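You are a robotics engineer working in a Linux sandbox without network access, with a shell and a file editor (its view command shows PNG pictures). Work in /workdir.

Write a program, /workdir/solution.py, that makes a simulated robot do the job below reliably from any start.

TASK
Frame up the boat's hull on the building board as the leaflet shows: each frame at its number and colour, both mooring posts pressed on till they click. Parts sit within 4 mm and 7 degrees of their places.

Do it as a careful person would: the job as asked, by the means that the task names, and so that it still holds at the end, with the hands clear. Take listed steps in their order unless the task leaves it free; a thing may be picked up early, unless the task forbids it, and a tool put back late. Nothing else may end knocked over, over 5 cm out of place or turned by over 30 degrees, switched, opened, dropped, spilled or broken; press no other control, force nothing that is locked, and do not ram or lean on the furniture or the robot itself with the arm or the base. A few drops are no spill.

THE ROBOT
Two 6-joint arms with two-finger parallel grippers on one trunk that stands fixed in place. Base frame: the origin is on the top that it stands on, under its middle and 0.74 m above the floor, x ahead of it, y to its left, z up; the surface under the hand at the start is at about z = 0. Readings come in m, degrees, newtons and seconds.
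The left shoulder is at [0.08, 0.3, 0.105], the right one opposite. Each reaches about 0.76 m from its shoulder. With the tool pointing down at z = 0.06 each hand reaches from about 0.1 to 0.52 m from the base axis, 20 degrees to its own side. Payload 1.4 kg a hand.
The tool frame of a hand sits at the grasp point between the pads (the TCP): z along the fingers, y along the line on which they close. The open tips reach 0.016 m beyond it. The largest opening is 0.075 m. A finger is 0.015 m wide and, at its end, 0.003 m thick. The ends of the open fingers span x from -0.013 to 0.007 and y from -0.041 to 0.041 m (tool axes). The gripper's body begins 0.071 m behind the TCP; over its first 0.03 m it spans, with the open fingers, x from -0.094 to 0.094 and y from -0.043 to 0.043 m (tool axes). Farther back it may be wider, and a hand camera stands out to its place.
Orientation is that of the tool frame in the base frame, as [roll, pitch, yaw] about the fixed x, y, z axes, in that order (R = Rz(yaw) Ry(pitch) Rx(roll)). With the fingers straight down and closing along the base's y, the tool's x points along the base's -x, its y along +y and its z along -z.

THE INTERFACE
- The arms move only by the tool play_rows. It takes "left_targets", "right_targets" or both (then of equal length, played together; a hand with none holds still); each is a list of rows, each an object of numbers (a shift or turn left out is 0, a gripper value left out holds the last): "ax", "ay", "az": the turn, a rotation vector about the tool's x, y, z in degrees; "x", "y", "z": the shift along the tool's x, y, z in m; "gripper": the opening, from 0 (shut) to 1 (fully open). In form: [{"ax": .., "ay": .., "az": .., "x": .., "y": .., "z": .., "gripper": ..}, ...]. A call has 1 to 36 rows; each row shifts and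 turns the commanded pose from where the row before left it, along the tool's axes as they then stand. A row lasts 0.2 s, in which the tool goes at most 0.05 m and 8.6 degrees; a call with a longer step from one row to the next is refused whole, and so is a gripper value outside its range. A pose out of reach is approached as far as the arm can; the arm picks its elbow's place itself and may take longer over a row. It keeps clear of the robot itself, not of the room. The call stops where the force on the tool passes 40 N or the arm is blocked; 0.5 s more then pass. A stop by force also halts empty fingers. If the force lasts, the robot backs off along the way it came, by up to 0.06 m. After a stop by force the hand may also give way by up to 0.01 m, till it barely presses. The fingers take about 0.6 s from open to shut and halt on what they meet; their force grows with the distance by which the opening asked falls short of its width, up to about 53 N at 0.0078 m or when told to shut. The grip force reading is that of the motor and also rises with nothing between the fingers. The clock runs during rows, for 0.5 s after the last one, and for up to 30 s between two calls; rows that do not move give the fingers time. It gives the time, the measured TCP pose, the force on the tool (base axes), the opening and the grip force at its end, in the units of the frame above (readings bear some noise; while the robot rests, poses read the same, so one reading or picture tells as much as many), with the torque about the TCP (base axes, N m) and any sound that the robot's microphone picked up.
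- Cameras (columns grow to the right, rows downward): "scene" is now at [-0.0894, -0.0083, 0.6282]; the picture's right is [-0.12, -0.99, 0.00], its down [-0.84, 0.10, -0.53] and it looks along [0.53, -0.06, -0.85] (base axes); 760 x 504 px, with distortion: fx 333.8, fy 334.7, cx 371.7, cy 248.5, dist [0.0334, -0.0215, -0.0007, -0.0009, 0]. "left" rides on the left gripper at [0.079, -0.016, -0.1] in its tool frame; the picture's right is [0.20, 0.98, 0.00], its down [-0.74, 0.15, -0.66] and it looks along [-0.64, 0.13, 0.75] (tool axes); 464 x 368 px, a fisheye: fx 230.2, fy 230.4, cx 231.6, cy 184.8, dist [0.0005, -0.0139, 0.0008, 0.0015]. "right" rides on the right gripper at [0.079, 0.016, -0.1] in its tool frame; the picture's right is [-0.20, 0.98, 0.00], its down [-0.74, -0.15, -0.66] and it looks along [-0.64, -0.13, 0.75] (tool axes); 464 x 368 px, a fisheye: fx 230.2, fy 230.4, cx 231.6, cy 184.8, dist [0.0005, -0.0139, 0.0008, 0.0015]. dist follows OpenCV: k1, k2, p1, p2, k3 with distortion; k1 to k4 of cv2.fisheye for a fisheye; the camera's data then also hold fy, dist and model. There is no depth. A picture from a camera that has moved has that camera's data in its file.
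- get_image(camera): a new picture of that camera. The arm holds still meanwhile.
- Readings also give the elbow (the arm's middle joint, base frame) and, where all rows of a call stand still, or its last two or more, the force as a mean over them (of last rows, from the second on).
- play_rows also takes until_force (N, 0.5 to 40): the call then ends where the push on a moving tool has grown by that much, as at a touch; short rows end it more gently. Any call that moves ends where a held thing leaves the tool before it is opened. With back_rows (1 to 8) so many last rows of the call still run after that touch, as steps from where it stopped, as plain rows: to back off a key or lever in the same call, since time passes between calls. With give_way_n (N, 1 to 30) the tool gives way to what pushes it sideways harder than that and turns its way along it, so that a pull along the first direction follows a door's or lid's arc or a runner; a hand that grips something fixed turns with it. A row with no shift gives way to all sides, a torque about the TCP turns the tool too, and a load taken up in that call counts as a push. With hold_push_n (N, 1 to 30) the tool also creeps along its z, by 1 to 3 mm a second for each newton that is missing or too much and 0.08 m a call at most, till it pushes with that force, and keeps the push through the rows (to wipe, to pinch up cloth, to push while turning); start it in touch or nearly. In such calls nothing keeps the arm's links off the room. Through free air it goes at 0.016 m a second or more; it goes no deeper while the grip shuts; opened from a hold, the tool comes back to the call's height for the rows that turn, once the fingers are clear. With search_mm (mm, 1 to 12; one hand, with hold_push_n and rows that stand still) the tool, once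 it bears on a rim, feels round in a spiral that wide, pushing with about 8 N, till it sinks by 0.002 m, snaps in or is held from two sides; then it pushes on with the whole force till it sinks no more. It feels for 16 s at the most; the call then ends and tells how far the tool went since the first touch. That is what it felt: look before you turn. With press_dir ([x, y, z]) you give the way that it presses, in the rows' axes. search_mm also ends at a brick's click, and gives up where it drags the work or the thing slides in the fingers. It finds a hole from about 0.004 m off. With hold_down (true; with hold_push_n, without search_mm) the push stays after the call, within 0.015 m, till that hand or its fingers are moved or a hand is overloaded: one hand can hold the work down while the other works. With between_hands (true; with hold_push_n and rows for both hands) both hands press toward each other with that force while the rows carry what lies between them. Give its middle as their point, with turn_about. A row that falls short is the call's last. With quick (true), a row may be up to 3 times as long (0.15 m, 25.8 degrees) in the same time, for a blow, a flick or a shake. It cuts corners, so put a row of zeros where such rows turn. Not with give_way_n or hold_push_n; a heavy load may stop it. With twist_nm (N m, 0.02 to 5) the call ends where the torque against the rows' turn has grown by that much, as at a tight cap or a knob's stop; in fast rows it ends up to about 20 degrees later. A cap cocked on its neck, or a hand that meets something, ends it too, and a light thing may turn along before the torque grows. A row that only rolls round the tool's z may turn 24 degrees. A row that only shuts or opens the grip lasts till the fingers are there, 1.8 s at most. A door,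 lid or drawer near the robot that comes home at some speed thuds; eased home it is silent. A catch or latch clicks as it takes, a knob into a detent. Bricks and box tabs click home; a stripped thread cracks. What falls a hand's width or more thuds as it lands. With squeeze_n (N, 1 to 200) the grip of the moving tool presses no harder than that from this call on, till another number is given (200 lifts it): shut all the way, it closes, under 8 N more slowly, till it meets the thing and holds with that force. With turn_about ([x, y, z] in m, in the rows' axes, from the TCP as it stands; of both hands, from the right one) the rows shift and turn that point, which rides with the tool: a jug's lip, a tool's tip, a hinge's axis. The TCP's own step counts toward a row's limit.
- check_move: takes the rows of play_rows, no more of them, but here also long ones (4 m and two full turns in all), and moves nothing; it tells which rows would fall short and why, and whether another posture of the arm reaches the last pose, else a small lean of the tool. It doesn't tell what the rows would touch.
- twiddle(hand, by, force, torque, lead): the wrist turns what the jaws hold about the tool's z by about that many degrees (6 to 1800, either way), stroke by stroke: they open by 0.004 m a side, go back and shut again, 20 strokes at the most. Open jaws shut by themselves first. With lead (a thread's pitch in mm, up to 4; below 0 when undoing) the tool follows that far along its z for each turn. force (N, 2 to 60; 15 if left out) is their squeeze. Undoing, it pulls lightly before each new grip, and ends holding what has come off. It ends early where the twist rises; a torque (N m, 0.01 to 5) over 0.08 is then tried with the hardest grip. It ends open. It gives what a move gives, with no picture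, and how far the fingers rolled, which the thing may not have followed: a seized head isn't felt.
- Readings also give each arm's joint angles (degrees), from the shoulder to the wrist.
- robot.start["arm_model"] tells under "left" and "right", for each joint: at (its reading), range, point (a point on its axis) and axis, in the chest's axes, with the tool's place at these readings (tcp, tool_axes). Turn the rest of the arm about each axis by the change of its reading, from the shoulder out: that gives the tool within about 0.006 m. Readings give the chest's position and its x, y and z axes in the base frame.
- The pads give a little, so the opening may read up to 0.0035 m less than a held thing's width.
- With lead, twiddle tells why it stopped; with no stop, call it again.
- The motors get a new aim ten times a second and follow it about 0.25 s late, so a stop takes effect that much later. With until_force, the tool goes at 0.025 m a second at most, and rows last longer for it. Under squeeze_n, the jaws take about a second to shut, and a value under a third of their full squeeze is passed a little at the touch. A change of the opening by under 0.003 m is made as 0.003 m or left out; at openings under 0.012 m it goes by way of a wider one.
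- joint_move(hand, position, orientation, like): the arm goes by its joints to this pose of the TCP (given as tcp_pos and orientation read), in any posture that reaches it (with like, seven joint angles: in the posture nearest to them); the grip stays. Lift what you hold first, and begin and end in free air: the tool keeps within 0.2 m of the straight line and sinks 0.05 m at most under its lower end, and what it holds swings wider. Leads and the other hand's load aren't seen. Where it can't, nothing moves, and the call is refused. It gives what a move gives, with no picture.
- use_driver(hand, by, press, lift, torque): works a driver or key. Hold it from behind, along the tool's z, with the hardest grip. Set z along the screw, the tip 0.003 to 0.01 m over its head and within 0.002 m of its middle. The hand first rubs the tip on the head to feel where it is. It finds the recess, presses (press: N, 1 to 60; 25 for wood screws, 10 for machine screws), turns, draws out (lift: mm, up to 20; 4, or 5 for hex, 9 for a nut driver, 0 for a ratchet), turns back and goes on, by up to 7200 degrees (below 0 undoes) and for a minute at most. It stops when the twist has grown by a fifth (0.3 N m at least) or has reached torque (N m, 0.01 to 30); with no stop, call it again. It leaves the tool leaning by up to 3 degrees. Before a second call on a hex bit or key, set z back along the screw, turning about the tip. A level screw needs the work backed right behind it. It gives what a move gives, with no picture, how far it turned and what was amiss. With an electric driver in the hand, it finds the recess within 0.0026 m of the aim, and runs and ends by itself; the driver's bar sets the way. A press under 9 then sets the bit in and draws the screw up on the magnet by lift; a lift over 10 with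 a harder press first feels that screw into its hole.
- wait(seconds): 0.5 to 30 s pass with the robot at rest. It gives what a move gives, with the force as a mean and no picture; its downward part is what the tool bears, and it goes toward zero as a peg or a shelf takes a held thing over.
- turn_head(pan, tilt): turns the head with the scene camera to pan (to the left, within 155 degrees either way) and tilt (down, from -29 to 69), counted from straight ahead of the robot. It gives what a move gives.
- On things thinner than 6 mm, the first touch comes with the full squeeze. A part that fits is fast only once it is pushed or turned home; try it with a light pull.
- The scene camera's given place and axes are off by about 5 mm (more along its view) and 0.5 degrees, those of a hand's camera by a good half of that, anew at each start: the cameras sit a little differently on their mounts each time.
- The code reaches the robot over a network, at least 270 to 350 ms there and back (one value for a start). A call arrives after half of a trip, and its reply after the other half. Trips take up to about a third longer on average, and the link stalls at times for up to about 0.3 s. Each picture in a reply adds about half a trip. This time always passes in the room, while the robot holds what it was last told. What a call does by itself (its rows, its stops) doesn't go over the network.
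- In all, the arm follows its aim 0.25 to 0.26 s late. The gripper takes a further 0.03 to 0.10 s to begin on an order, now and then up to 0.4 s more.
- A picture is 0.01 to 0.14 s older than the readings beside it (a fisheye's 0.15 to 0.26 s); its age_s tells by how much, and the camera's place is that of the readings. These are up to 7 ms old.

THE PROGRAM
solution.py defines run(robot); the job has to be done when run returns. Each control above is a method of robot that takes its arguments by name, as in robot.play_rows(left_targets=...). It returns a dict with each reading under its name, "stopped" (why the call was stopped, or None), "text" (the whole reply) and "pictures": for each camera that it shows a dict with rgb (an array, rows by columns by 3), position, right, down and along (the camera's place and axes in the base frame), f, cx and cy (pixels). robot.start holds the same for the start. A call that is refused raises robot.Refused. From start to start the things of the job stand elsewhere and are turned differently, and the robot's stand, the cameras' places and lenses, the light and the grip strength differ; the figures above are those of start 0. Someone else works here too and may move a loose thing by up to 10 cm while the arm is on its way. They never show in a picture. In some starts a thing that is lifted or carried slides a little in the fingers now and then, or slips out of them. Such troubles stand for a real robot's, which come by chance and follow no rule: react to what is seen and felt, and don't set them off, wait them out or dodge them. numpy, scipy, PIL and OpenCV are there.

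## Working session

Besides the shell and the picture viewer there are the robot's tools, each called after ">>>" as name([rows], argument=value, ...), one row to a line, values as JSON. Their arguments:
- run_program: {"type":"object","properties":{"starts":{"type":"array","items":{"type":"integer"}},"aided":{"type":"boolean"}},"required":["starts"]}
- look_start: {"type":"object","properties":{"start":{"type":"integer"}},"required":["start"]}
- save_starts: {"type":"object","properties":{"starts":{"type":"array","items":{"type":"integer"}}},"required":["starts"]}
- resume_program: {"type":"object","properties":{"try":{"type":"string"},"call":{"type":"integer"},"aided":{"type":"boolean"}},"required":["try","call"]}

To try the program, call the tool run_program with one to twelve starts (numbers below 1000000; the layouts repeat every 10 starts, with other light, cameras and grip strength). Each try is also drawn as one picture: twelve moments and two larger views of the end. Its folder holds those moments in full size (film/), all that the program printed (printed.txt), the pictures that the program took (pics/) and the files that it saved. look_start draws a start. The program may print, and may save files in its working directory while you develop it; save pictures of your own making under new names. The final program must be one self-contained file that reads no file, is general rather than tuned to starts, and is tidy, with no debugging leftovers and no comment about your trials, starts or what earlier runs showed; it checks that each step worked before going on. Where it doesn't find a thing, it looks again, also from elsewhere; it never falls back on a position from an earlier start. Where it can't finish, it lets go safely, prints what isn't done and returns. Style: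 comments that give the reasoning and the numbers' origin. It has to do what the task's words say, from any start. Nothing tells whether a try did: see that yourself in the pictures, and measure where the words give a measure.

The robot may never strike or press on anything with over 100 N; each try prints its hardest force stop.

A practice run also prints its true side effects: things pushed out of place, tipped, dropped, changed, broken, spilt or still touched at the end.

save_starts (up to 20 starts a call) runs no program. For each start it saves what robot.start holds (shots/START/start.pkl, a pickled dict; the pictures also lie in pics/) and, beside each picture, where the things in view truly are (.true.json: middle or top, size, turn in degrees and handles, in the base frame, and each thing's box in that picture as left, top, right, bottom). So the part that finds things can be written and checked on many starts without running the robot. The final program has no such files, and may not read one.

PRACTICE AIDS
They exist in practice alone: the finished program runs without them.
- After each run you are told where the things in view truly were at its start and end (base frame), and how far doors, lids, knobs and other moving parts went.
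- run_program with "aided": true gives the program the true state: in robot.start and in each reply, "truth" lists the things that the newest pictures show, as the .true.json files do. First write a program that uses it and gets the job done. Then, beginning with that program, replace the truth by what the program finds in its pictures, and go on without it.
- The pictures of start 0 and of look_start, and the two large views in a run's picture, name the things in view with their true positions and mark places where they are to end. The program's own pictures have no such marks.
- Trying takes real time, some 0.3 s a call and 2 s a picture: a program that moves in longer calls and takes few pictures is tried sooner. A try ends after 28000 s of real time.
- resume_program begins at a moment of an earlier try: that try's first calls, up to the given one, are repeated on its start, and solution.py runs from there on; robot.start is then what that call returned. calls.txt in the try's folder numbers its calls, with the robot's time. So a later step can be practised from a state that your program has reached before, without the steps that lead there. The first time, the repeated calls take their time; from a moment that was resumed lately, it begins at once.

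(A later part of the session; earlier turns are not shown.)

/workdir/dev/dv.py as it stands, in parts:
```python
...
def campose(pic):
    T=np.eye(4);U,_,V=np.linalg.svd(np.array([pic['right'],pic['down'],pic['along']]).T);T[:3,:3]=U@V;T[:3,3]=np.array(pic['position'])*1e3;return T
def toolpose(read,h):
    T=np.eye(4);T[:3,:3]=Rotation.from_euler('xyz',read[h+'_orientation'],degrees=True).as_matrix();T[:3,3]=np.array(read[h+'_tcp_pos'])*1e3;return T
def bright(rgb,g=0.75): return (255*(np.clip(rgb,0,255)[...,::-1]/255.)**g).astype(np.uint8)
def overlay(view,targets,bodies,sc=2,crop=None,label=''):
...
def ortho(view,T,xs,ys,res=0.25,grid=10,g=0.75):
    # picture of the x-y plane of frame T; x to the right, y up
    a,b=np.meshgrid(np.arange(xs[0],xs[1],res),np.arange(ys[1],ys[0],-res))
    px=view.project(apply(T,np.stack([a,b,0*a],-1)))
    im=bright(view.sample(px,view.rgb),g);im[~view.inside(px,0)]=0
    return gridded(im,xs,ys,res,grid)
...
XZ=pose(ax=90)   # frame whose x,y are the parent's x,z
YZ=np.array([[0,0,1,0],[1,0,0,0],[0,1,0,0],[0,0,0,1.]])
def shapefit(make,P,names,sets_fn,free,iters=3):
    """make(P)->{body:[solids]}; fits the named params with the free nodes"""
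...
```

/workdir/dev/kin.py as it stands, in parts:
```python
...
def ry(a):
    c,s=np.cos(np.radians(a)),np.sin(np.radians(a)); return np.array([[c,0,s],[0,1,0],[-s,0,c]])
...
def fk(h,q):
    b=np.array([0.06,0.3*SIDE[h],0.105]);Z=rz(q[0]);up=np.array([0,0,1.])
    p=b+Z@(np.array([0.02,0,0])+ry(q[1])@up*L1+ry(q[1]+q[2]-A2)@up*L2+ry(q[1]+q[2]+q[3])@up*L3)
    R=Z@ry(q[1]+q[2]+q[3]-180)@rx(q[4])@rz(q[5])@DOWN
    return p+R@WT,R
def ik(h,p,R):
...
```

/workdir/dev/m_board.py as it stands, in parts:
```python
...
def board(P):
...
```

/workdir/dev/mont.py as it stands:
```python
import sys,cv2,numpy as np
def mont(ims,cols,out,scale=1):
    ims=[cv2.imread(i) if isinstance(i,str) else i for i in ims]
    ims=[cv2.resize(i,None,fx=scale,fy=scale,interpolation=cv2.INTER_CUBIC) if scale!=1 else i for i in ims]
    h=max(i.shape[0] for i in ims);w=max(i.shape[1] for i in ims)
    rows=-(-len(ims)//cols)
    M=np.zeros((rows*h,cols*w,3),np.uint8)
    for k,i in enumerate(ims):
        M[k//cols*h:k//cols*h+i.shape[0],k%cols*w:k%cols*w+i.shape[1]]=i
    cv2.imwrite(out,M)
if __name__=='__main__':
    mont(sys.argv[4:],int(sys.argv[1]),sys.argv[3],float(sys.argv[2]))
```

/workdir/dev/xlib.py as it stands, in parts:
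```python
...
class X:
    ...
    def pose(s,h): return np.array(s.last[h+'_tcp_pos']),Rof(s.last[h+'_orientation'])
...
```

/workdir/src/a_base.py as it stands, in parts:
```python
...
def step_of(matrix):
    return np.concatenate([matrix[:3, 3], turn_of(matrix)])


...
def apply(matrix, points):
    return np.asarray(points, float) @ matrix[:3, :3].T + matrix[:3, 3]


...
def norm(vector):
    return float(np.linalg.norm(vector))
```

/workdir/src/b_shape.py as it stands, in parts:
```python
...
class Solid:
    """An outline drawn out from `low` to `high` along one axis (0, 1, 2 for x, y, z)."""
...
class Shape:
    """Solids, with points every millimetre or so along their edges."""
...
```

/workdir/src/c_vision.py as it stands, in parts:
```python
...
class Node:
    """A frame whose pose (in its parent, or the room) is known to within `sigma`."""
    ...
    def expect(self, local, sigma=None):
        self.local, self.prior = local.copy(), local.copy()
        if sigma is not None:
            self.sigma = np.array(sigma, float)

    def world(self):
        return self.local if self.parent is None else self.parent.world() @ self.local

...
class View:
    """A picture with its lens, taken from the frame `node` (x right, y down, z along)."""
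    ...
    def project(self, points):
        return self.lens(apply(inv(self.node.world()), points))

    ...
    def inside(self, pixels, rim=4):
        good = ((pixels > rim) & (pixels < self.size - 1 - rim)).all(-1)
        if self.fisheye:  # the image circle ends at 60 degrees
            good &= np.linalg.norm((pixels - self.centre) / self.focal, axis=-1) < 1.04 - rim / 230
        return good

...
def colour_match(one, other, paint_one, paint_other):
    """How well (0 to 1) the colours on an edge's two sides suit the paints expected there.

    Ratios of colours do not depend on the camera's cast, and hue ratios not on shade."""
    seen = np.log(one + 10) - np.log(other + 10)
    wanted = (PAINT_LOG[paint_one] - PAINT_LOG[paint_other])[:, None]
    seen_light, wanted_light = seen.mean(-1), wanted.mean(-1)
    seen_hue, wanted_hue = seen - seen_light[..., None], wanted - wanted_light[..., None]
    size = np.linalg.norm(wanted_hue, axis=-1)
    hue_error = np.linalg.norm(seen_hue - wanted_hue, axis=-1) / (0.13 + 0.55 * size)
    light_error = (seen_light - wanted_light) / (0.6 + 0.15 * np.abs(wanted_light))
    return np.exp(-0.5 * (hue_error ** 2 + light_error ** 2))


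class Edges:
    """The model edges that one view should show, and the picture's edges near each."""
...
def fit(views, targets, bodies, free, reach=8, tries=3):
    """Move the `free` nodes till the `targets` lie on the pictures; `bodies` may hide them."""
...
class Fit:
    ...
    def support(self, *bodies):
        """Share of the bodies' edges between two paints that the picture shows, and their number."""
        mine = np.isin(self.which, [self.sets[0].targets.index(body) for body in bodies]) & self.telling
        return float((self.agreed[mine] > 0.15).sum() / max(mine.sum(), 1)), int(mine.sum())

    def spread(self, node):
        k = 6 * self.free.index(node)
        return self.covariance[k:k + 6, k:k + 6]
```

View /workdir/tmp/a.png

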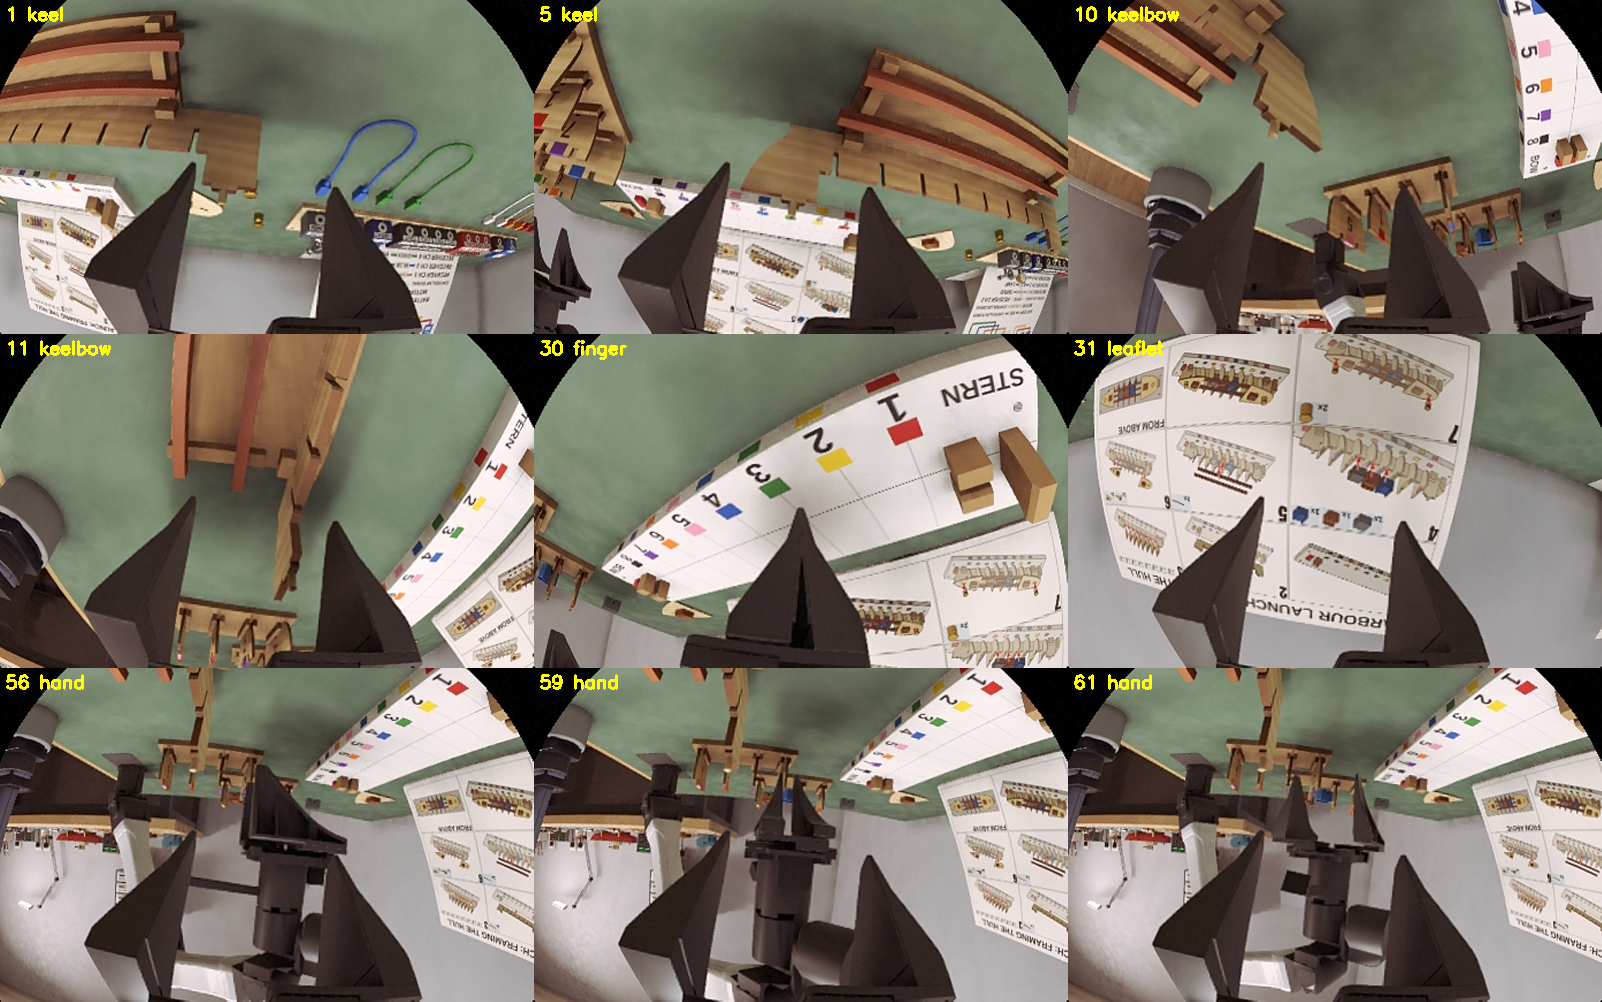

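```bash
cd /workdir; python3 - <<'EOF'
s=open('src/c_vision.py').read()
s=s.replace("""    hue_error = np.linalg.norm(seen_hue - wanted_hue, axis=-1) / (0.13 + 0.55 * size)
    light_error = (seen_light - wanted_light) / (0.6 + 0.15 * np.abs(wanted_light))
""","""    shade = np.abs(seen_light - wanted_light)  # shaded faces also look warmer
    hue_error = np.linalg.norm(seen_hue - wanted_hue, axis=-1) / (0.12 + 0.5 * size + 0.15 * shade)
    light_error = shade / np.where(size > 0, 0.65 + 0.1 * np.abs(wanted_light), 1.0)
""")
open('src/c_vision.py','w').write(s)
EOF
cd dev; cat > m_arm.py <<'EOF'
from dv import *
from m_board import board
PB=dict(L=220,W=60,H=17,pw=8,p0=-29,p1=-41,s0=3,s1=14,b0=156,b1=176,c0=148,c1=168,bi=4,bo=17,bh=39,t0=-191,t1=-204,tw=15,th=59,r0=181,r1=196,rw=15,rh=26)
B=Node(pose(490.3,-0.5,0,az=-90),[5,5,.01,.01,.01,.01],shape=Shape(board(PB)))
L6=pickle.load(open('/workdir/runs/006_start14/log.pkl','rb'));L5=pickle.load(open('/workdir/runs/005_start14/log.pkl','rb'))
E=[L6[i] for i in list(range(21,27))+list(range(33,56))]+[L5[i] for i in list(range(55,59))+list(range(68,90))]
views=[];tools=[];keep=[]
for e in E:
    C=campose(e['pic']);T=toolpose(e['read'],e['cam']);t=Node(T,[6,6,6,3,3,3]);v=View(e['pic'],Node(inv(T)@C,parent=t))
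    for r in (30,12): f=fit([v],[B],[B],[t],reach=r)
    s=f.support(B)
    if s[0]>0.7 and s[1]>100: views.append(v);tools.append(t);keep.append(e)
    else: print('drop',s)
shapefit(lambda P:{B:board(P)},PB,list(PB),lambda:[Edges(v,[B],[B],4) for v in views],tools+[B],4)
out=[]
for e,v,t in zip(keep,views,tools):
    f=fit([v],[B],[B],[t],reach=4,tries=0)
    out.append(dict(h=e['cam'],read=t.prior,true=t.local,cov=f.spread(t),mount=v.node.local,q=e['read'][e['cam']+'_joint angles'],F=e['read'][e['cam']+'_force']))
pickle.dump(out,open('../tmp/arm14.pkl','wb'))
print(step_of(B.local))
ims=[]
for e,v in zip(keep,views):
    for P in ([-175,0,35],[170,0,30]):
        X=apply(B.world(),P);u=v.project(X);d=norm(X-v.node.world()[:3,3])
        if v.inside(u,45) and d<150: ims.append(cv2.resize(cv2.getRectSubPix(bright(v.rgb),(100,100),tuple(map(float,u)))[::-1,::-1],None,fx=4,fy=4,interpolation=cv2.INTER_CUBIC))
mont(ims[:8],4,'../tmp/a.png')
EOF
python3 m_arm.py
```

```text
drop (0.6567164179104478, 335)
drop (0.6117021276595744, 188)
drop (0.5657894736842105, 304)
L=219.65(0.13), W=59.84(0.07), H=16.62(0.06), pw=7.98(0.06), p0=-28.70(0.07), p1=-40.84(0.20), s0=2.81(0.09), s1=14.05(3.00), b0=156.03(0.10), b1=175.82(0.12), c0=148.07(0.10), c1=167.81(0.12), bi=4.08(0.06), bo=16.74(0.05), bh=38.64(0.08), t0=-190.67(0.12), t1=-203.69(0.13), tw=14.88(0.05), th=58.47(0.11), r0=181.15(0.14), r1=195.57(0.14), rw=14.66(0.09), rh=25.37(0.12)
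[492.33   3.03  -0.    -0.    -0.   -90.  ]Traceback (most recent call last):
  File "/workdir/dev/m_arm.py", line 26, in <module>
    mont(ims[:8],4,'../tmp/a.png')
    ~~~~^^^^^^^^^^^^^^^^^^^^^^^^^^
  File "/workdir/dev/mont.py", line 5, in mont
    h=max(i.shape[0] for i in ims);w=max(i.shape[1] for i in ims)
ValueError: max() iterable argument is empty
```

View /workdir/tmp/a.png

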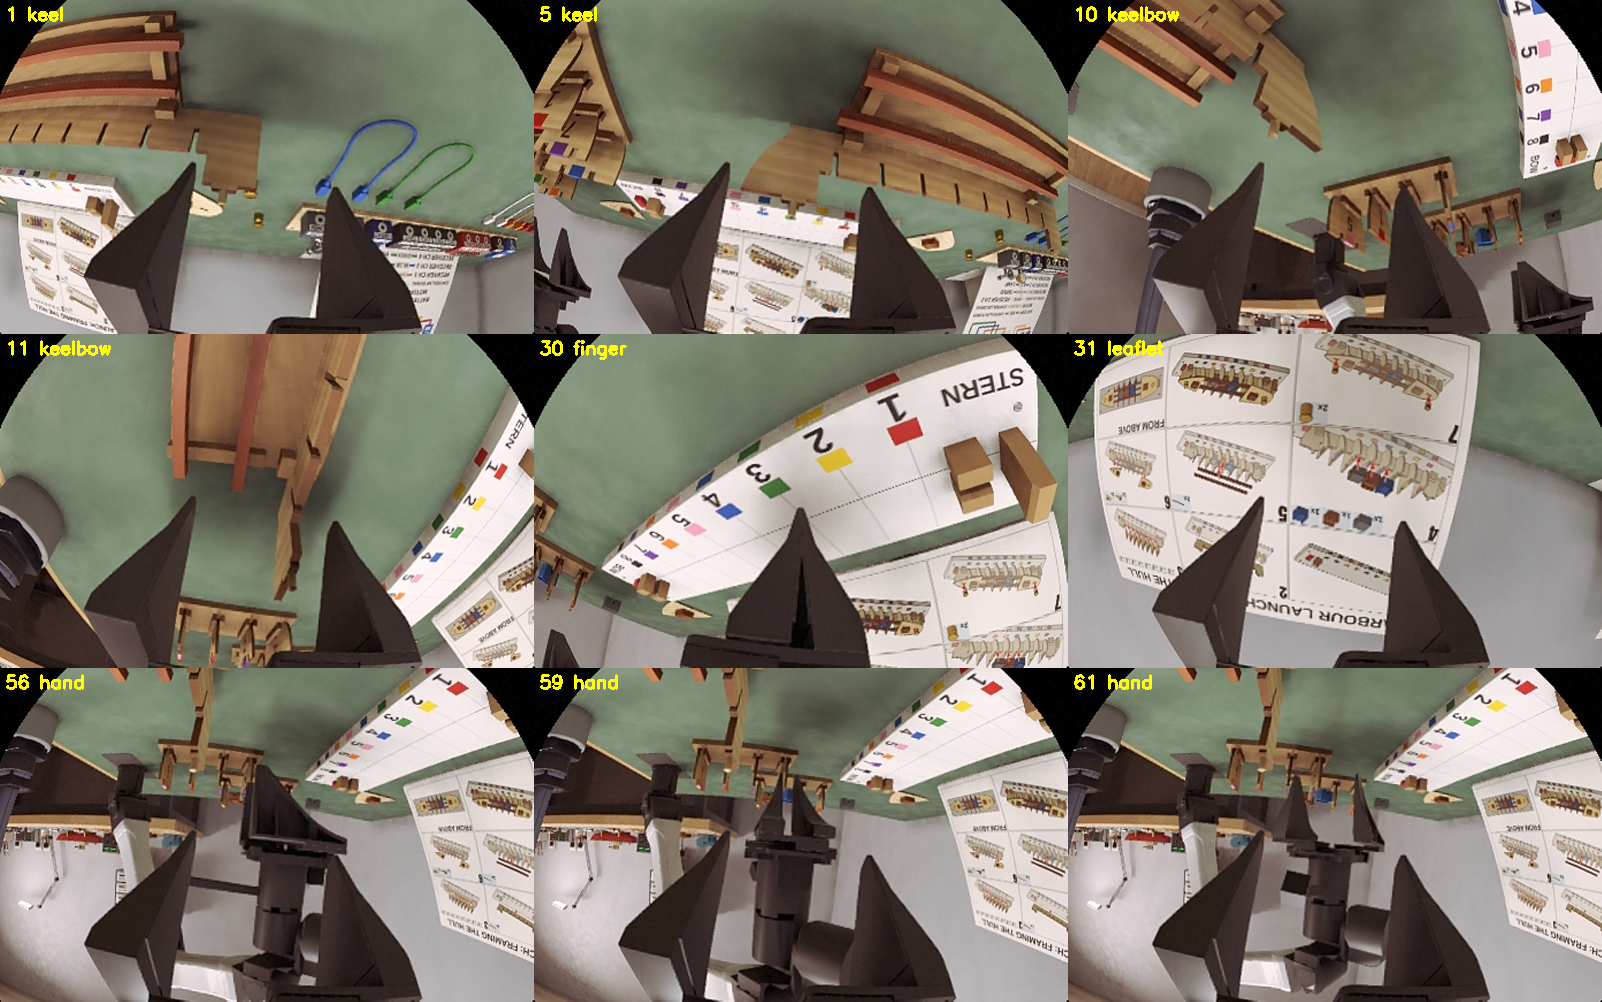

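```bash
cd /workdir/dev; cat > m_arm2.py <<'EOF'
from dv import *
import kin
from scipy.optimize import least_squares
D=pickle.load(open(sys.argv[1] if len(sys.argv)>1 else '../tmp/arm14.pkl','rb'))
def FK(h,q):
    p,R=kin.fk(h,q);T=np.eye(4);T[:3,:3]=R;T[:3,3]=p*1e3;return T
def torques(h,q):
    # gravity torque: potential by finite differences
    def U(q):
        up=np.array([0,0,1.]);a=(kin.ry(q[1])@up)[2]*0.264;b=a+(kin.ry(q[1]+q[2]-kin.A2)@up)[2]*kin.L2
        p,R=kin.fk(h,q);g=(p+R@[-0.035,0,-0.11])[2]
        return 9.81*(1.3*a/2+1.0*(a+b)/2+0.4*b+0.9*g)
    return np.array([-(U(q+np.eye(6)[k]*0.01)-U(q))/0.01/DEG for k in range(6)])
for d in D:
    d['q']=kin.ik(d['h'],d['read'][:3,3]/1e3,d['read'][:3,:3]);d['tau']=torques(d['h'],d['q'])
    d['W']=np.linalg.cholesky(np.linalg.inv(d['cov']+np.diag([.3,.3,.3,.1,.1,.1])**2)).T
def run(sag,tag):
    def res(x,raw=False):
        r=[];o=[]
        for d in D:
            k=d['h']=='right';y=x[18*k:18*k+18]
            T=pose(x[36],x[37],0,az=x[38])@FK(d['h'],d['q']+y[:6]+y[12:18]*d['tau'])@pose(*y[6:12])
            e=step_of(inv(d['true'])@T);r.append(d['W']@e);o.append(e)
        if raw: return np.array(o)
        s=np.array(([3]*6+[2,2,2,.3,.3,.3]+[sag]*6)*2+[5,5,.3])
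        return np.concatenate(r+[x/s])
    s=least_squares(res,np.zeros(39),loss='soft_l1',f_scale=2);x=s.x
    print(tag,'cost',s.cost,'board',x[36:])
    for k in(0,1): print(' off',x[18*k:18*k+6],'mount',x[18*k+6:18*k+12],'sag',x[18*k+12:18*k+18])
    o=res(x,True);print(' rms',np.sqrt((o**2).mean(0)));return x,o
run(1e-4,'nosag');x,o=run(1,'sag')
print('fit sd',np.median([np.sqrt(np.diag(d['cov'])) for d in D],0))
for d,e in list(zip(D,o))[::3]:
    k=d['h']=='right';y=x[18*k:18*k+18]
    T=inv(pose(x[36],x[37],0,az=x[38]))@d['true']@inv(pose(*y[6:12]))
    print(d['h'][0],np.round(d['q']),kin.ik(d['h'],T[:3,3]/1e3,T[:3,:3])-d['q'],e,d['tau'][1:5])
EOF
python3 m_arm2.py
```

```text
nosag cost 332.7462392292822 board [-3.69 -0.25  1.03]
 off [-0.73  0.09 -0.06 -2.57 -0.3  -1.37] mount [ 0.7   1.18 -2.61 -0.39 -0.13 -0.01] sag [-0.  0. -0.  0.  0.  0.]
 off [-1.43  0.31  0.24 -0.25  0.88 -3.82] mount [ 1.92 -3.05 -2.85 -0.05  0.    0.07] sag [ 0.  0.  0.  0.  0. -0.]
 rms [0.94 0.92 0.75 0.22 0.26 0.19]
sag cost 300.1910872614652 board [-2.92 -0.32  1.  ]
 off [-0.72 -0.44  0.12 -2.52 -0.3  -1.35] mount [ 0.75  1.02 -1.42 -0.36 -0.19 -0.  ] sag [ 0.    0.04 -0.02  0.5   0.88  0.61]
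 off [-1.37 -0.22 -1.16  0.03  0.85 -3.85] mount [ 2.25 -3.14 -0.84 -0.08 -0.06  0.08] sag [ 0.    0.05  0.25  0.41  1.05 -0.7 ]
 rms [0.87 0.94 0.74 0.2  0.27 0.18]
fit sd [0.59 0.65 0.63 0.2  0.2  0.11]
l [-15.  36.  66.  63.   3.  14.] [-0.85 -0.63  0.89 -3.14 -0.43 -1.43] [-0.5   1.17  0.28 -0.24  0.35 -0.17] [ 9.16  4.68  0.22 -0.01]
l [-14.  44.  53.  77. -19. -74.] [-0.63 -0.45  0.51 -2.77  0.09 -1.13] [-1.44  0.05  1.22  0.28 -0.26  0.25] [9.81 4.52 0.09 0.09]
l [  2.  12.  92.  62. -34. -67.] [-0.77 -0.18 -0.08 -2.35 -0.13 -1.27] [ 0.58 -0.04  0.05 -0.01  0.03  0.03] [6.31 4.69 0.23 0.21]
l [-35.   3. 100.  47.  23.  24.] [-0.69 -0.36  0.29 -2.55 -0.39 -1.35] [-0.18 -0.32 -0.39  0.02  0.12  0.07] [ 5.36  4.95  0.49 -0.15]
l [-42.  12.  90.  62.  -1.  57.] [-0.59 -0.26  0.12 -2.3  -0.18 -1.47] [ 0.54 -1.21 -0.06  0.16  0.02  0.02] [6.32 4.74 0.29 0.07]
l [-41.  11.  81.  63.   1. -24.] [-1.02 -0.35  0.6  -2.76 -0.02 -1.23] [-0.22  1.48 -1.39  0.17 -0.05 -0.15] [ 6.22  4.79  0.44 -0.04]
l [-24.  -1.  96.  65. -18. -21.] [-0.86 -0.06 -0.07 -2.39 -0.03 -1.24] [ 0.36 -0.01 -0.86  0.06 -0.15  0.02] [4.59 4.72 0.31 0.12]
l [-21.  -8. 109.  63.   5. -57.] [-0.96 -0.16 -0.26 -2.22 -0.43 -0.95] [ 1.54  0.12  0.5  -0.06  0.09  0.17] [ 3.65  4.73  0.28 -0.11]
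l [-41.   9.  87.  69.  18.  13.] [-0.53 -0.11  0.12 -2.51 -0.54 -1.37] [-0.16 -0.49 -1.31 -0.03 -0.18  0.11] [ 5.77  4.63  0.22 -0.13]
r [ 15.  32.  68.  65.  -3. -14.] [-1.41 -0.61  1.15 -0.8   0.81 -3.95] [-0.23  0.54  0.66  0.11  0.56 -0.16] [8.73 4.66 0.21 0.01]
r [ 27.  28.  75.  69. -29. -74.] [-1.37 -0.59  1.28 -0.96  0.72 -3.92] [ 0.51  1.06 -0.69  0.36  0.4  -0.31] [8.23 4.59 0.13 0.17]
r [ 60.  20.  80.  79. -41. -84.] [-1.22 -0.02  0.73 -0.36  0.53 -4.17] [-0.7   0.92 -1.9  -0.12  0.6  -0.06] [7.1  4.45 0.01 0.26]
r [ 17.  25.  63.  79. -12. -75.] [-1.41 -0.25  0.5  -0.21  1.27 -3.64] [-0.83  0.5   0.71  0.26 -0.34  0.14] [7.76 4.53 0.25 0.02]
r [ 24.   2. 102.  49.  18.   2.] [-1.51  0.04  0.17  0.14  0.5  -4.05] [-0.12  1.49 -0.24 -0.28  0.01 -0.32] [ 5.12  4.9   0.44 -0.14]
r [ 33.  20.  75.  70.   4. -81.] [-1.4  -0.26  0.75 -0.46  0.45 -3.83] [ 1.09  0.68 -0.9   0.22  0.32  0.02] [ 7.25  4.68  0.28 -0.11]
r [ 56.  22.  71.  80. -17.  17.] [-0.99  0.37 -0.2   0.28  0.77 -4.2 ] [ 0.52 -1.88 -0.07 -0.16 -0.25  0.07] [7.34 4.44 0.06 0.17]
r [ 60.  19.  75.  60. -36. -46.] [-0.95  0.19  0.64 -0.23  0.53 -4.06] [-2.7  -1.14 -1.07 -0.2   0.31  0.21] [7.37 4.82 0.43 0.22]
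r [ 18.   2. 109.  31.  24.  12.] [-1.33  0.06  0.19  0.15  0.75 -3.64] [-0.13  0.01 -0.53  0.07  0.02  0.26] [ 5.31  5.04  0.63 -0.15]
```

```bash
cd /workdir
cd dev; cat > a14.py <<'EOF'
from dv import *
import kin
def FK(h,q):
    p,R=kin.fk(h,q);T=np.eye(4);T[:3,:3]=R;T[:3,3]=p*1e3;return T
CAL={14:{'left':([-0.73,0.09,-0.06,-2.57,-0.3,-1.37],[0.7,1.18,-2.61,-0.39,-0.13,0]),'right':([-1.43,0.31,0.24,-0.25,0.88,-3.82],[1.92,-3.05,-2.85,-0.05,0,0.07])}}
def tool14(read,h):
    T=toolpose(read,h);return FK(h,kin.ik(h,T[:3,3]/1e3,T[:3,:3])+CAL[14][h][0])
def view14(e,sig=[2,2,2,.5,.5,.5]):
    h=e['cam'];t=Node(tool14(e['read'],h),sig);return View(e['pic'],Node(pose(*CAL[14][h][1])@inv(toolpose(e['read'],h))@campose(e['pic']),parent=t)),t
L6=pickle.load(open('/workdir/runs/006_start14/log.pkl','rb'));L5=pickle.load(open('/workdir/runs/005_start14/log.pkl','rb'))
EOF
cat > t5.py <<'EOF'
from a14 import *
ims=[]
for i in (56,60):
    v,t=view14(L6[i]);T=tool14(L6[i]['read'],'right')
    if i==56: ims.append(ortho(v,T@pose(y=37)@XZ,(-130,130),(-210,30),0.5,20,0.45))
    else: ims.append(ortho(v,T@pose(x=-5)@YZ,(-130,130),(-210,30),0.5,20,0.45))
v,t=view14(L6[57]);ims.append(ortho(v,tool14(L6[57]['read'],'right')@pose(y=7)@XZ,(-130,130),(-210,30),0.5,20,0.45))
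for i in (26,28,30):
    v,t=view14(L5[i]);ims.append(ortho(v,t.world()@pose(x=5)@YZ,(-65,65),(-95,25),0.25,10,0.5))
mont(ims,3,'../tmp/a.png')
EOF
python3 t5.py
```

```text
(no output)
```

View /workdir/tmp/a.png

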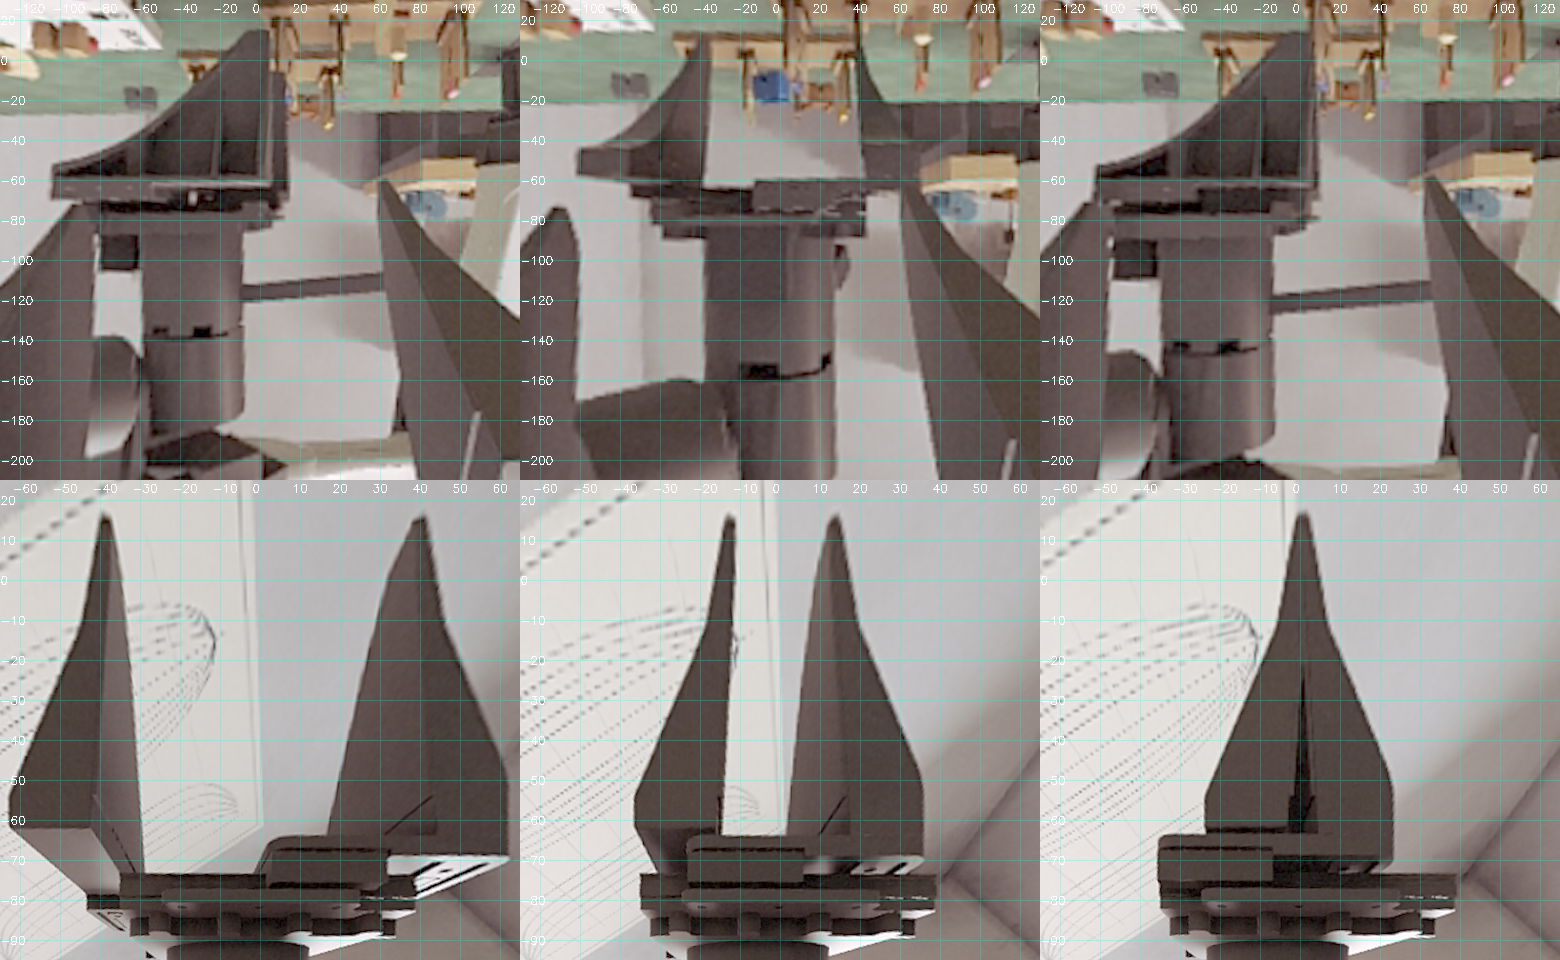

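```bash
cd /workdir/dev; cat > m_fing.py <<'EOF'
from a14 import *
PF=dict(x=5,t0=1.5,t1=6.3,z1=-11,t2=23,z2=-50,f0=-7,f1=-50,zf=-30,g=0,tip=16,i1=2.)
def finger(P,s):
    g=type('P',(),P)
    return [Solid([(s*g.g,g.tip),(s*(g.g+g.t0),g.tip),(s*g.t1,g.z1),(s*g.t2,g.z2),(s*g.t2,-62),(s*g.g,-62)],0,g.x-1,g.x,'hand'),
            Solid([(g.x-1,g.tip),(g.f0,g.tip),(g.f1,g.zf),(-94,-55),(-94,-62),(g.x-1,-62)],1,*sorted((s*g.g,s*(g.g+1))),'hand')]
if __name__=='__main__':
    sets=[];F=[];free=[]
    for h,es in (('left',L5[26:31]+L6[26:31]),('right',L5[59:64])):
        t=Node(tool14(es[0]['read'],h));m=view14(es[0])[0].node.local;cam=Node(m,[1,1,1,.2,.2,.2],parent=t);free.append(cam)
        for e in es:
            w=e['read'][h+'_width']*500
            fs=[Node(pose(y=s*w),parent=t,shape=Shape(finger(PF,s))) for s in(1,-1)];F+=[(f,s) for f,s in zip(fs,(1,-1))]
            sets.append((View(e['pic'],cam),fs))
    def mk():
        S=[Edges(v,fs,fs,5) for v,fs in sets]
        for e in S:
            bad=(e.paints[0]==e.paints[1])|(e.local[:,2]<-57);e.quality[bad]=0
        return S
    shapefit(lambda P:{f:finger(P,s) for f,s in F},PF,[k for k in PF if k not in('i1',)],mk,free,4)
    for c in free: print(step_of(c.local@inv(c.prior)))
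    mont([overlay(v,fs,fs,2.2)[250:640,250:800] for v,fs in (sets[0],sets[2],sets[4],sets[10],sets[12],sets[14])],3,'../tmp/a.png')
EOF
python3 m_fing.py
cat > t6.py <<'EOF'
from a14 import *
K=pose(0,0,0,az=-1)@pose(274+3,208,0,az=-90)
K=pose(274+3,208+3,0,az=-90.9)
ims=[]
for i,xs in ((1,(-210,-80)),(5,(80,210))):
    v,t=view14(L6[i]);ims.append(ortho(v,K@pose(y=-3)@XZ,xs,(-5,100),1/6,10,0.6))
v,t=view14(L6[7]);im2=ortho(v,K@pose(z=8),(-195,195),(-110,30),0.25,20,0.6)
mont(ims,2,'../tmp/b.png');cv2.imwrite('../tmp/b.png',np.vstack([cv2.imread('../tmp/b.png')[:,:1560],im2[:,:1560]]))
EOF
python3 t6.py
```

```text
x=7.31(0.67), t0=0.68(0.14), t1=6.67(0.14), z1=-15.75(0.68), t2=23.56(0.15), z2=-54.97(0.63), f0=-9.72(0.78), f1=-49.43(0.88), zf=-45.91(1.08), g=0.79(0.05), tip=17.27(0.64)
[ 0.42 -0.5   0.05  0.38 -0.07 -0.15]
[ 0.02 -0.2   1.35 -0.2   0.14  0.19]
```

View /workdir/tmp/a.png

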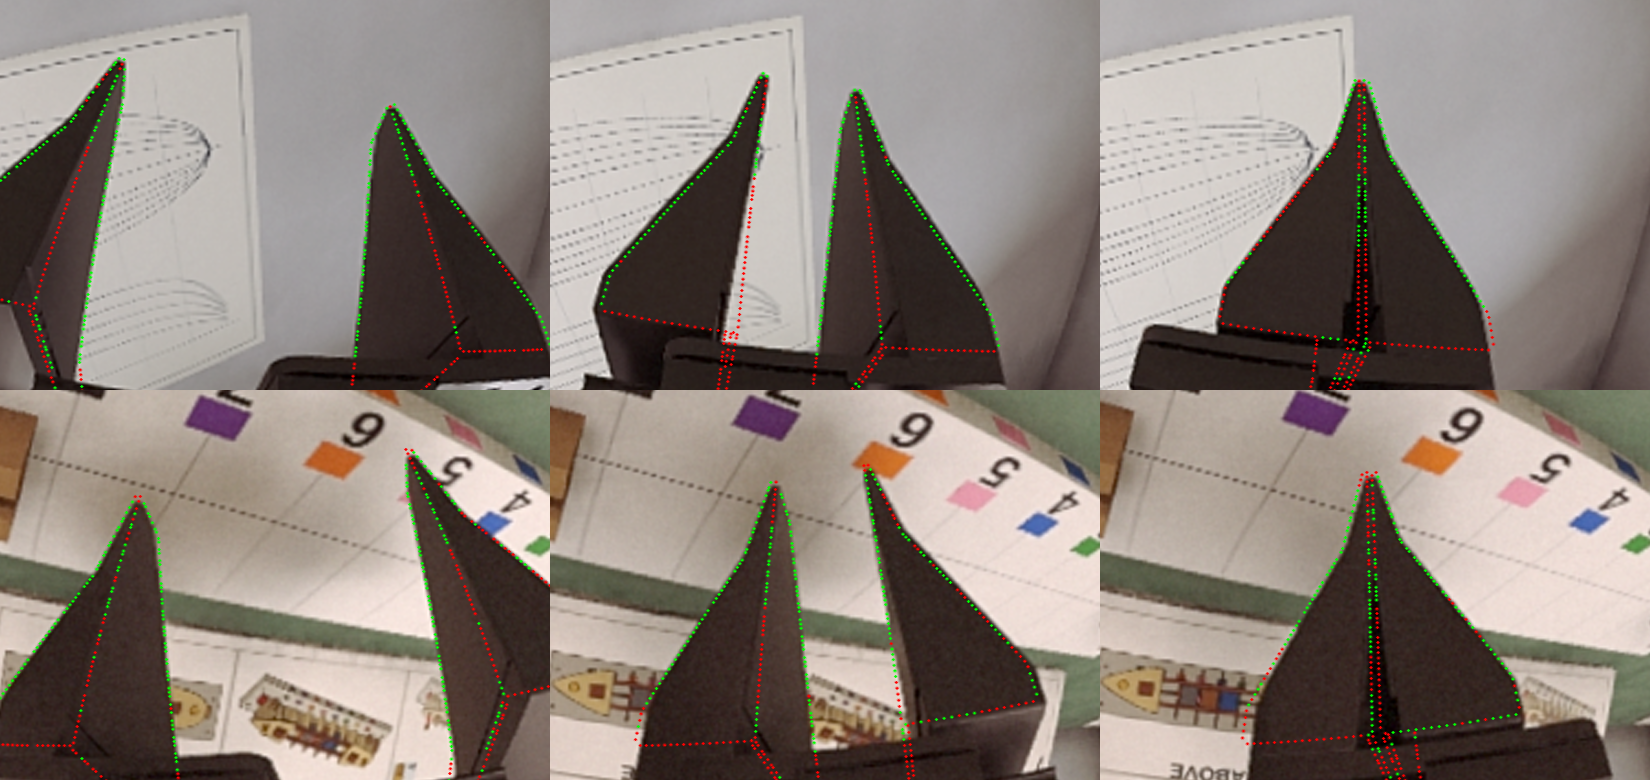

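View /workdir/tmp/b.png

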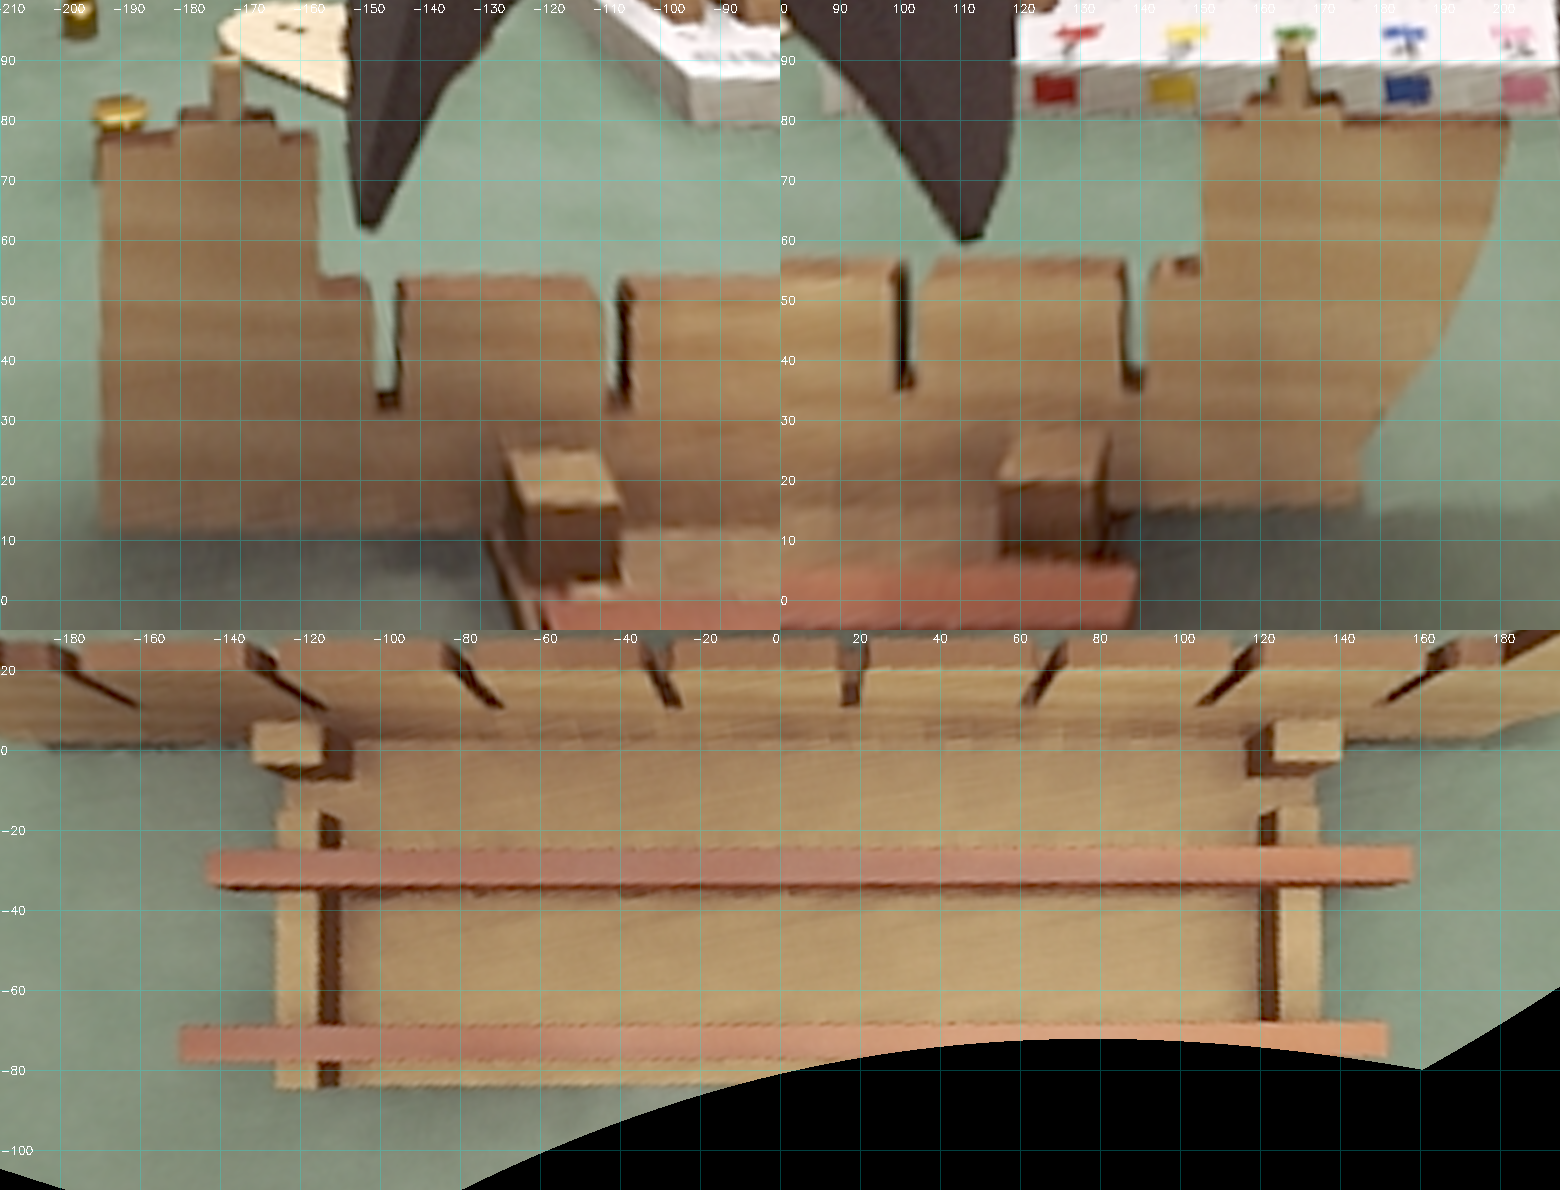

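```bash
cd /workdir/dev; cat > m_keel.py <<'EOF'
from a14 import *
from m_fing import finger,PF
from m_board import board
PB=dict(L=220,W=60,H=16.5,pw=8,p0=-28.7,p1=-40.8,s0=2.8,s1=14,b0=156,b1=176,c0=148,c1=168,bi=4,bo=16.8,bh=38.6,t0=-190.7,t1=-203.7,tw=15,th=58.5,r0=181,r1=195.6,rw=14.8,rh=25.4)
PF.update(x=7.3,t0=.7,t1=6.7,z1=-15.7,t2=23.5,z2=-55,f0=-9.7,f1=-49,zf=-46,g=.8,tip=17)
def fingers(read,h,t): return [Node(pose(y=s*read[h+'_width']*500),parent=t,shape=Shape(finger(PF,s))) for s in(1,-1)]
PK=dict(x0=-190,h=42,sw=2.4,sd=22,ch=2,cz=3,xs=-152,xb=152,H=67,ta=-168,tb=168,tw=8,tz=71,pr=2.6,pz=81,b0=180,b1z=10,b2=193,b2z=29,b3=202,b3z=48,b4=207,t=3,
  p0=-130,p1=130,q0=-85,q1=20,ph=8,rw=10,rr=-20,rh=18,k0=110,k1=126,ki=4,ko=13,kh=20,sl=137,sy=4,sz=10)
def keel(P):
    g=type('P',(),P);o=[(g.x0,0),(g.x0,g.H),(g.ta-g.tw,g.H),(g.ta-g.tw,g.tz),(g.ta+g.tw,g.tz),(g.ta+g.tw,g.H),(g.xs,g.H),(g.xs,g.h)]
    for x in range(-140,141,40): o+=[(x-g.sw-g.ch,g.h),(x-g.sw,g.h-g.cz),(x-g.sw,g.sd),(x+g.sw,g.sd),(x+g.sw,g.h-g.cz),(x+g.sw+g.ch,g.h)]
    o+=[(g.xb,g.h),(g.xb,g.H),(g.tb-g.tw,g.H),(g.tb-g.tw,g.tz),(g.tb+g.tw,g.tz),(g.tb+g.tw,g.H),(g.b4,g.H),(g.b3,g.b3z),(g.b2,g.b2z),(g.b0,g.b1z),(g.b0,0)]
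    return [Solid(o,1,-g.t,g.t,'wood'),rod(g.ta,g.pr,g.tz,g.pz,'wood'),rod(g.tb,g.pr,g.tz,g.pz,'wood')]
def stand(P):
    g=type('P',(),P);S=[box((g.p0,g.p1),(g.q0,g.q1),(0,g.ph),'wood')]
    for s in(1,-1):
        S+=[box((s*g.k1,s*(g.k1-g.rw)),(g.q0+0.01,g.rr),(g.ph,g.rh),'wood')]+[box((s*g.k0,s*g.k1),(u*g.ki,u*g.ko),(g.ph,g.kh),'wood') for u in(1,-1)]
    return S
def stringer(P):
    g=type('P',(),P);return [box((-g.sl,g.sl),(-g.sy,g.sy),(0,g.sz),'cedar')]
if __name__=='__main__':
    B=Node(pose(490.3+3.7+2,3,0,az=-91),[3,3,.01,.01,.01,1],shape=Shape(board(PB)))
    ST=Node(pose(277,219,0,az=-91),[5,5,.01,.01,.01,1],shape=Shape(stand(PK)))
    K=Node(pose(z=8),[2,.3,.01,1,.01,.1],parent=ST,shape=Shape(keel(PK)))
    S=[Node(pose(x,y,18),[3,2,.01,.01,.01,.3],parent=ST,shape=Shape(stringer(PK))) for x,y in((11,-39),(5,-79))]
    ST.expect(pose(277,215,0,az=-91))
    views=[];tools=[];fs=[]
    for i in range(1,14):
        v,t=view14(L6[i],[3,3,3,.6,.6,.6]);views.append(v);tools.append(t);fs.append(fingers(L6[i]['read'],'left',t))
    T=[K,ST,B]+S
    for rep in range(2):
        fit(views,T,T,[K,ST,B]+S+tools,reach=12,tries=0)
    for v,t,f in zip(views,tools,fs): fit([v],T,T+f,[t],reach=12)
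    print([step_of(n.local) for n in T])
    PK['q0']=-90
    shapefit(lambda P:{K:keel(P),ST:stand(P),S[0]:stringer(P),S[1]:stringer(P)},PK,[k for k in PK if k not in('ph',)],lambda:[Edges(v,T,T+f,7) for v,f in zip(views,fs)],tools+T,6)
    print([step_of(n.local) for n in T])
    ims=[overlay(views[i],T,T+fs[i],1.7,200) for i in (0,2,4,5,9,10)]
    ims+=[ortho(views[i],K.world()@pose(y=-3)@XZ,xs,(25,85),1/6,10,0.6) for i,xs in ((0,(-200,-70)),(4,(80,210)))]
    mont(ims,2,'../tmp/a.png')
EOF
python3 m_keel.py
```

```text
[array([3.09, 4.11, 8.  , 0.12, 0.  , 0.06]), array([279.24, 217.79,  -0.  ,   0.  ,  -0.01, -90.65]), array([495.22,  -5.77,   0.  ,  -0.  ,   0.01, -91.16]), array([ 14.41, -41.52,  18.  ,   0.  ,  -0.  ,  -0.08]), array([  7.98, -81.69,  18.  ,   0.  ,   0.  ,   0.05])]
x0=-190.26(0.18), h=40.49(0.09), sw=2.26(0.06), sd=20.47(0.16), ch=1.11(0.11), cz=2.95(0.50), xs=-152.19(0.18), xb=152.07(0.16), H=66.61(0.13), ta=-168.23(0.19), tb=168.04(0.16), tw=8.84(0.15), tz=70.58(0.15), pr=2.76(0.09), pz=80.94(3.00), b0=180.21(0.31), b1z=10.57(0.79), b2=194.32(1.01), b2z=28.85(1.65), b3=203.38(0.63), b3z=49.45(1.77), b4=206.85(0.29), t=3.00(0.03), p0=-118.57(0.24), p1=132.38(0.20), q0=-89.97(0.21), q1=19.30(0.23), rw=9.24(0.19), rr=-25.35(0.35), rh=17.79(0.27), k0=109.49(0.35), k1=125.76(0.13), ki=4.61(0.58), ko=11.85(0.23), kh=16.97(0.32), sl=136.48(0.14), sy=3.12(0.04), sz=9.89(0.11)
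[array([ 2.93, -0.08,  8.  , -0.15, -0.  , -0.03]), array([283.92, 217.61,  -0.  ,   0.  ,  -0.  , -90.62]), array([495.17,  -5.74,   0.  ,  -0.  ,   0.  , -91.08]), array([ 14.44, -45.9 ,  18.  ,  -0.  ,   0.  ,   0.01]), array([  7.64, -85.58,  18.  ,   0.  ,  -0.  ,  -0.09])]
```

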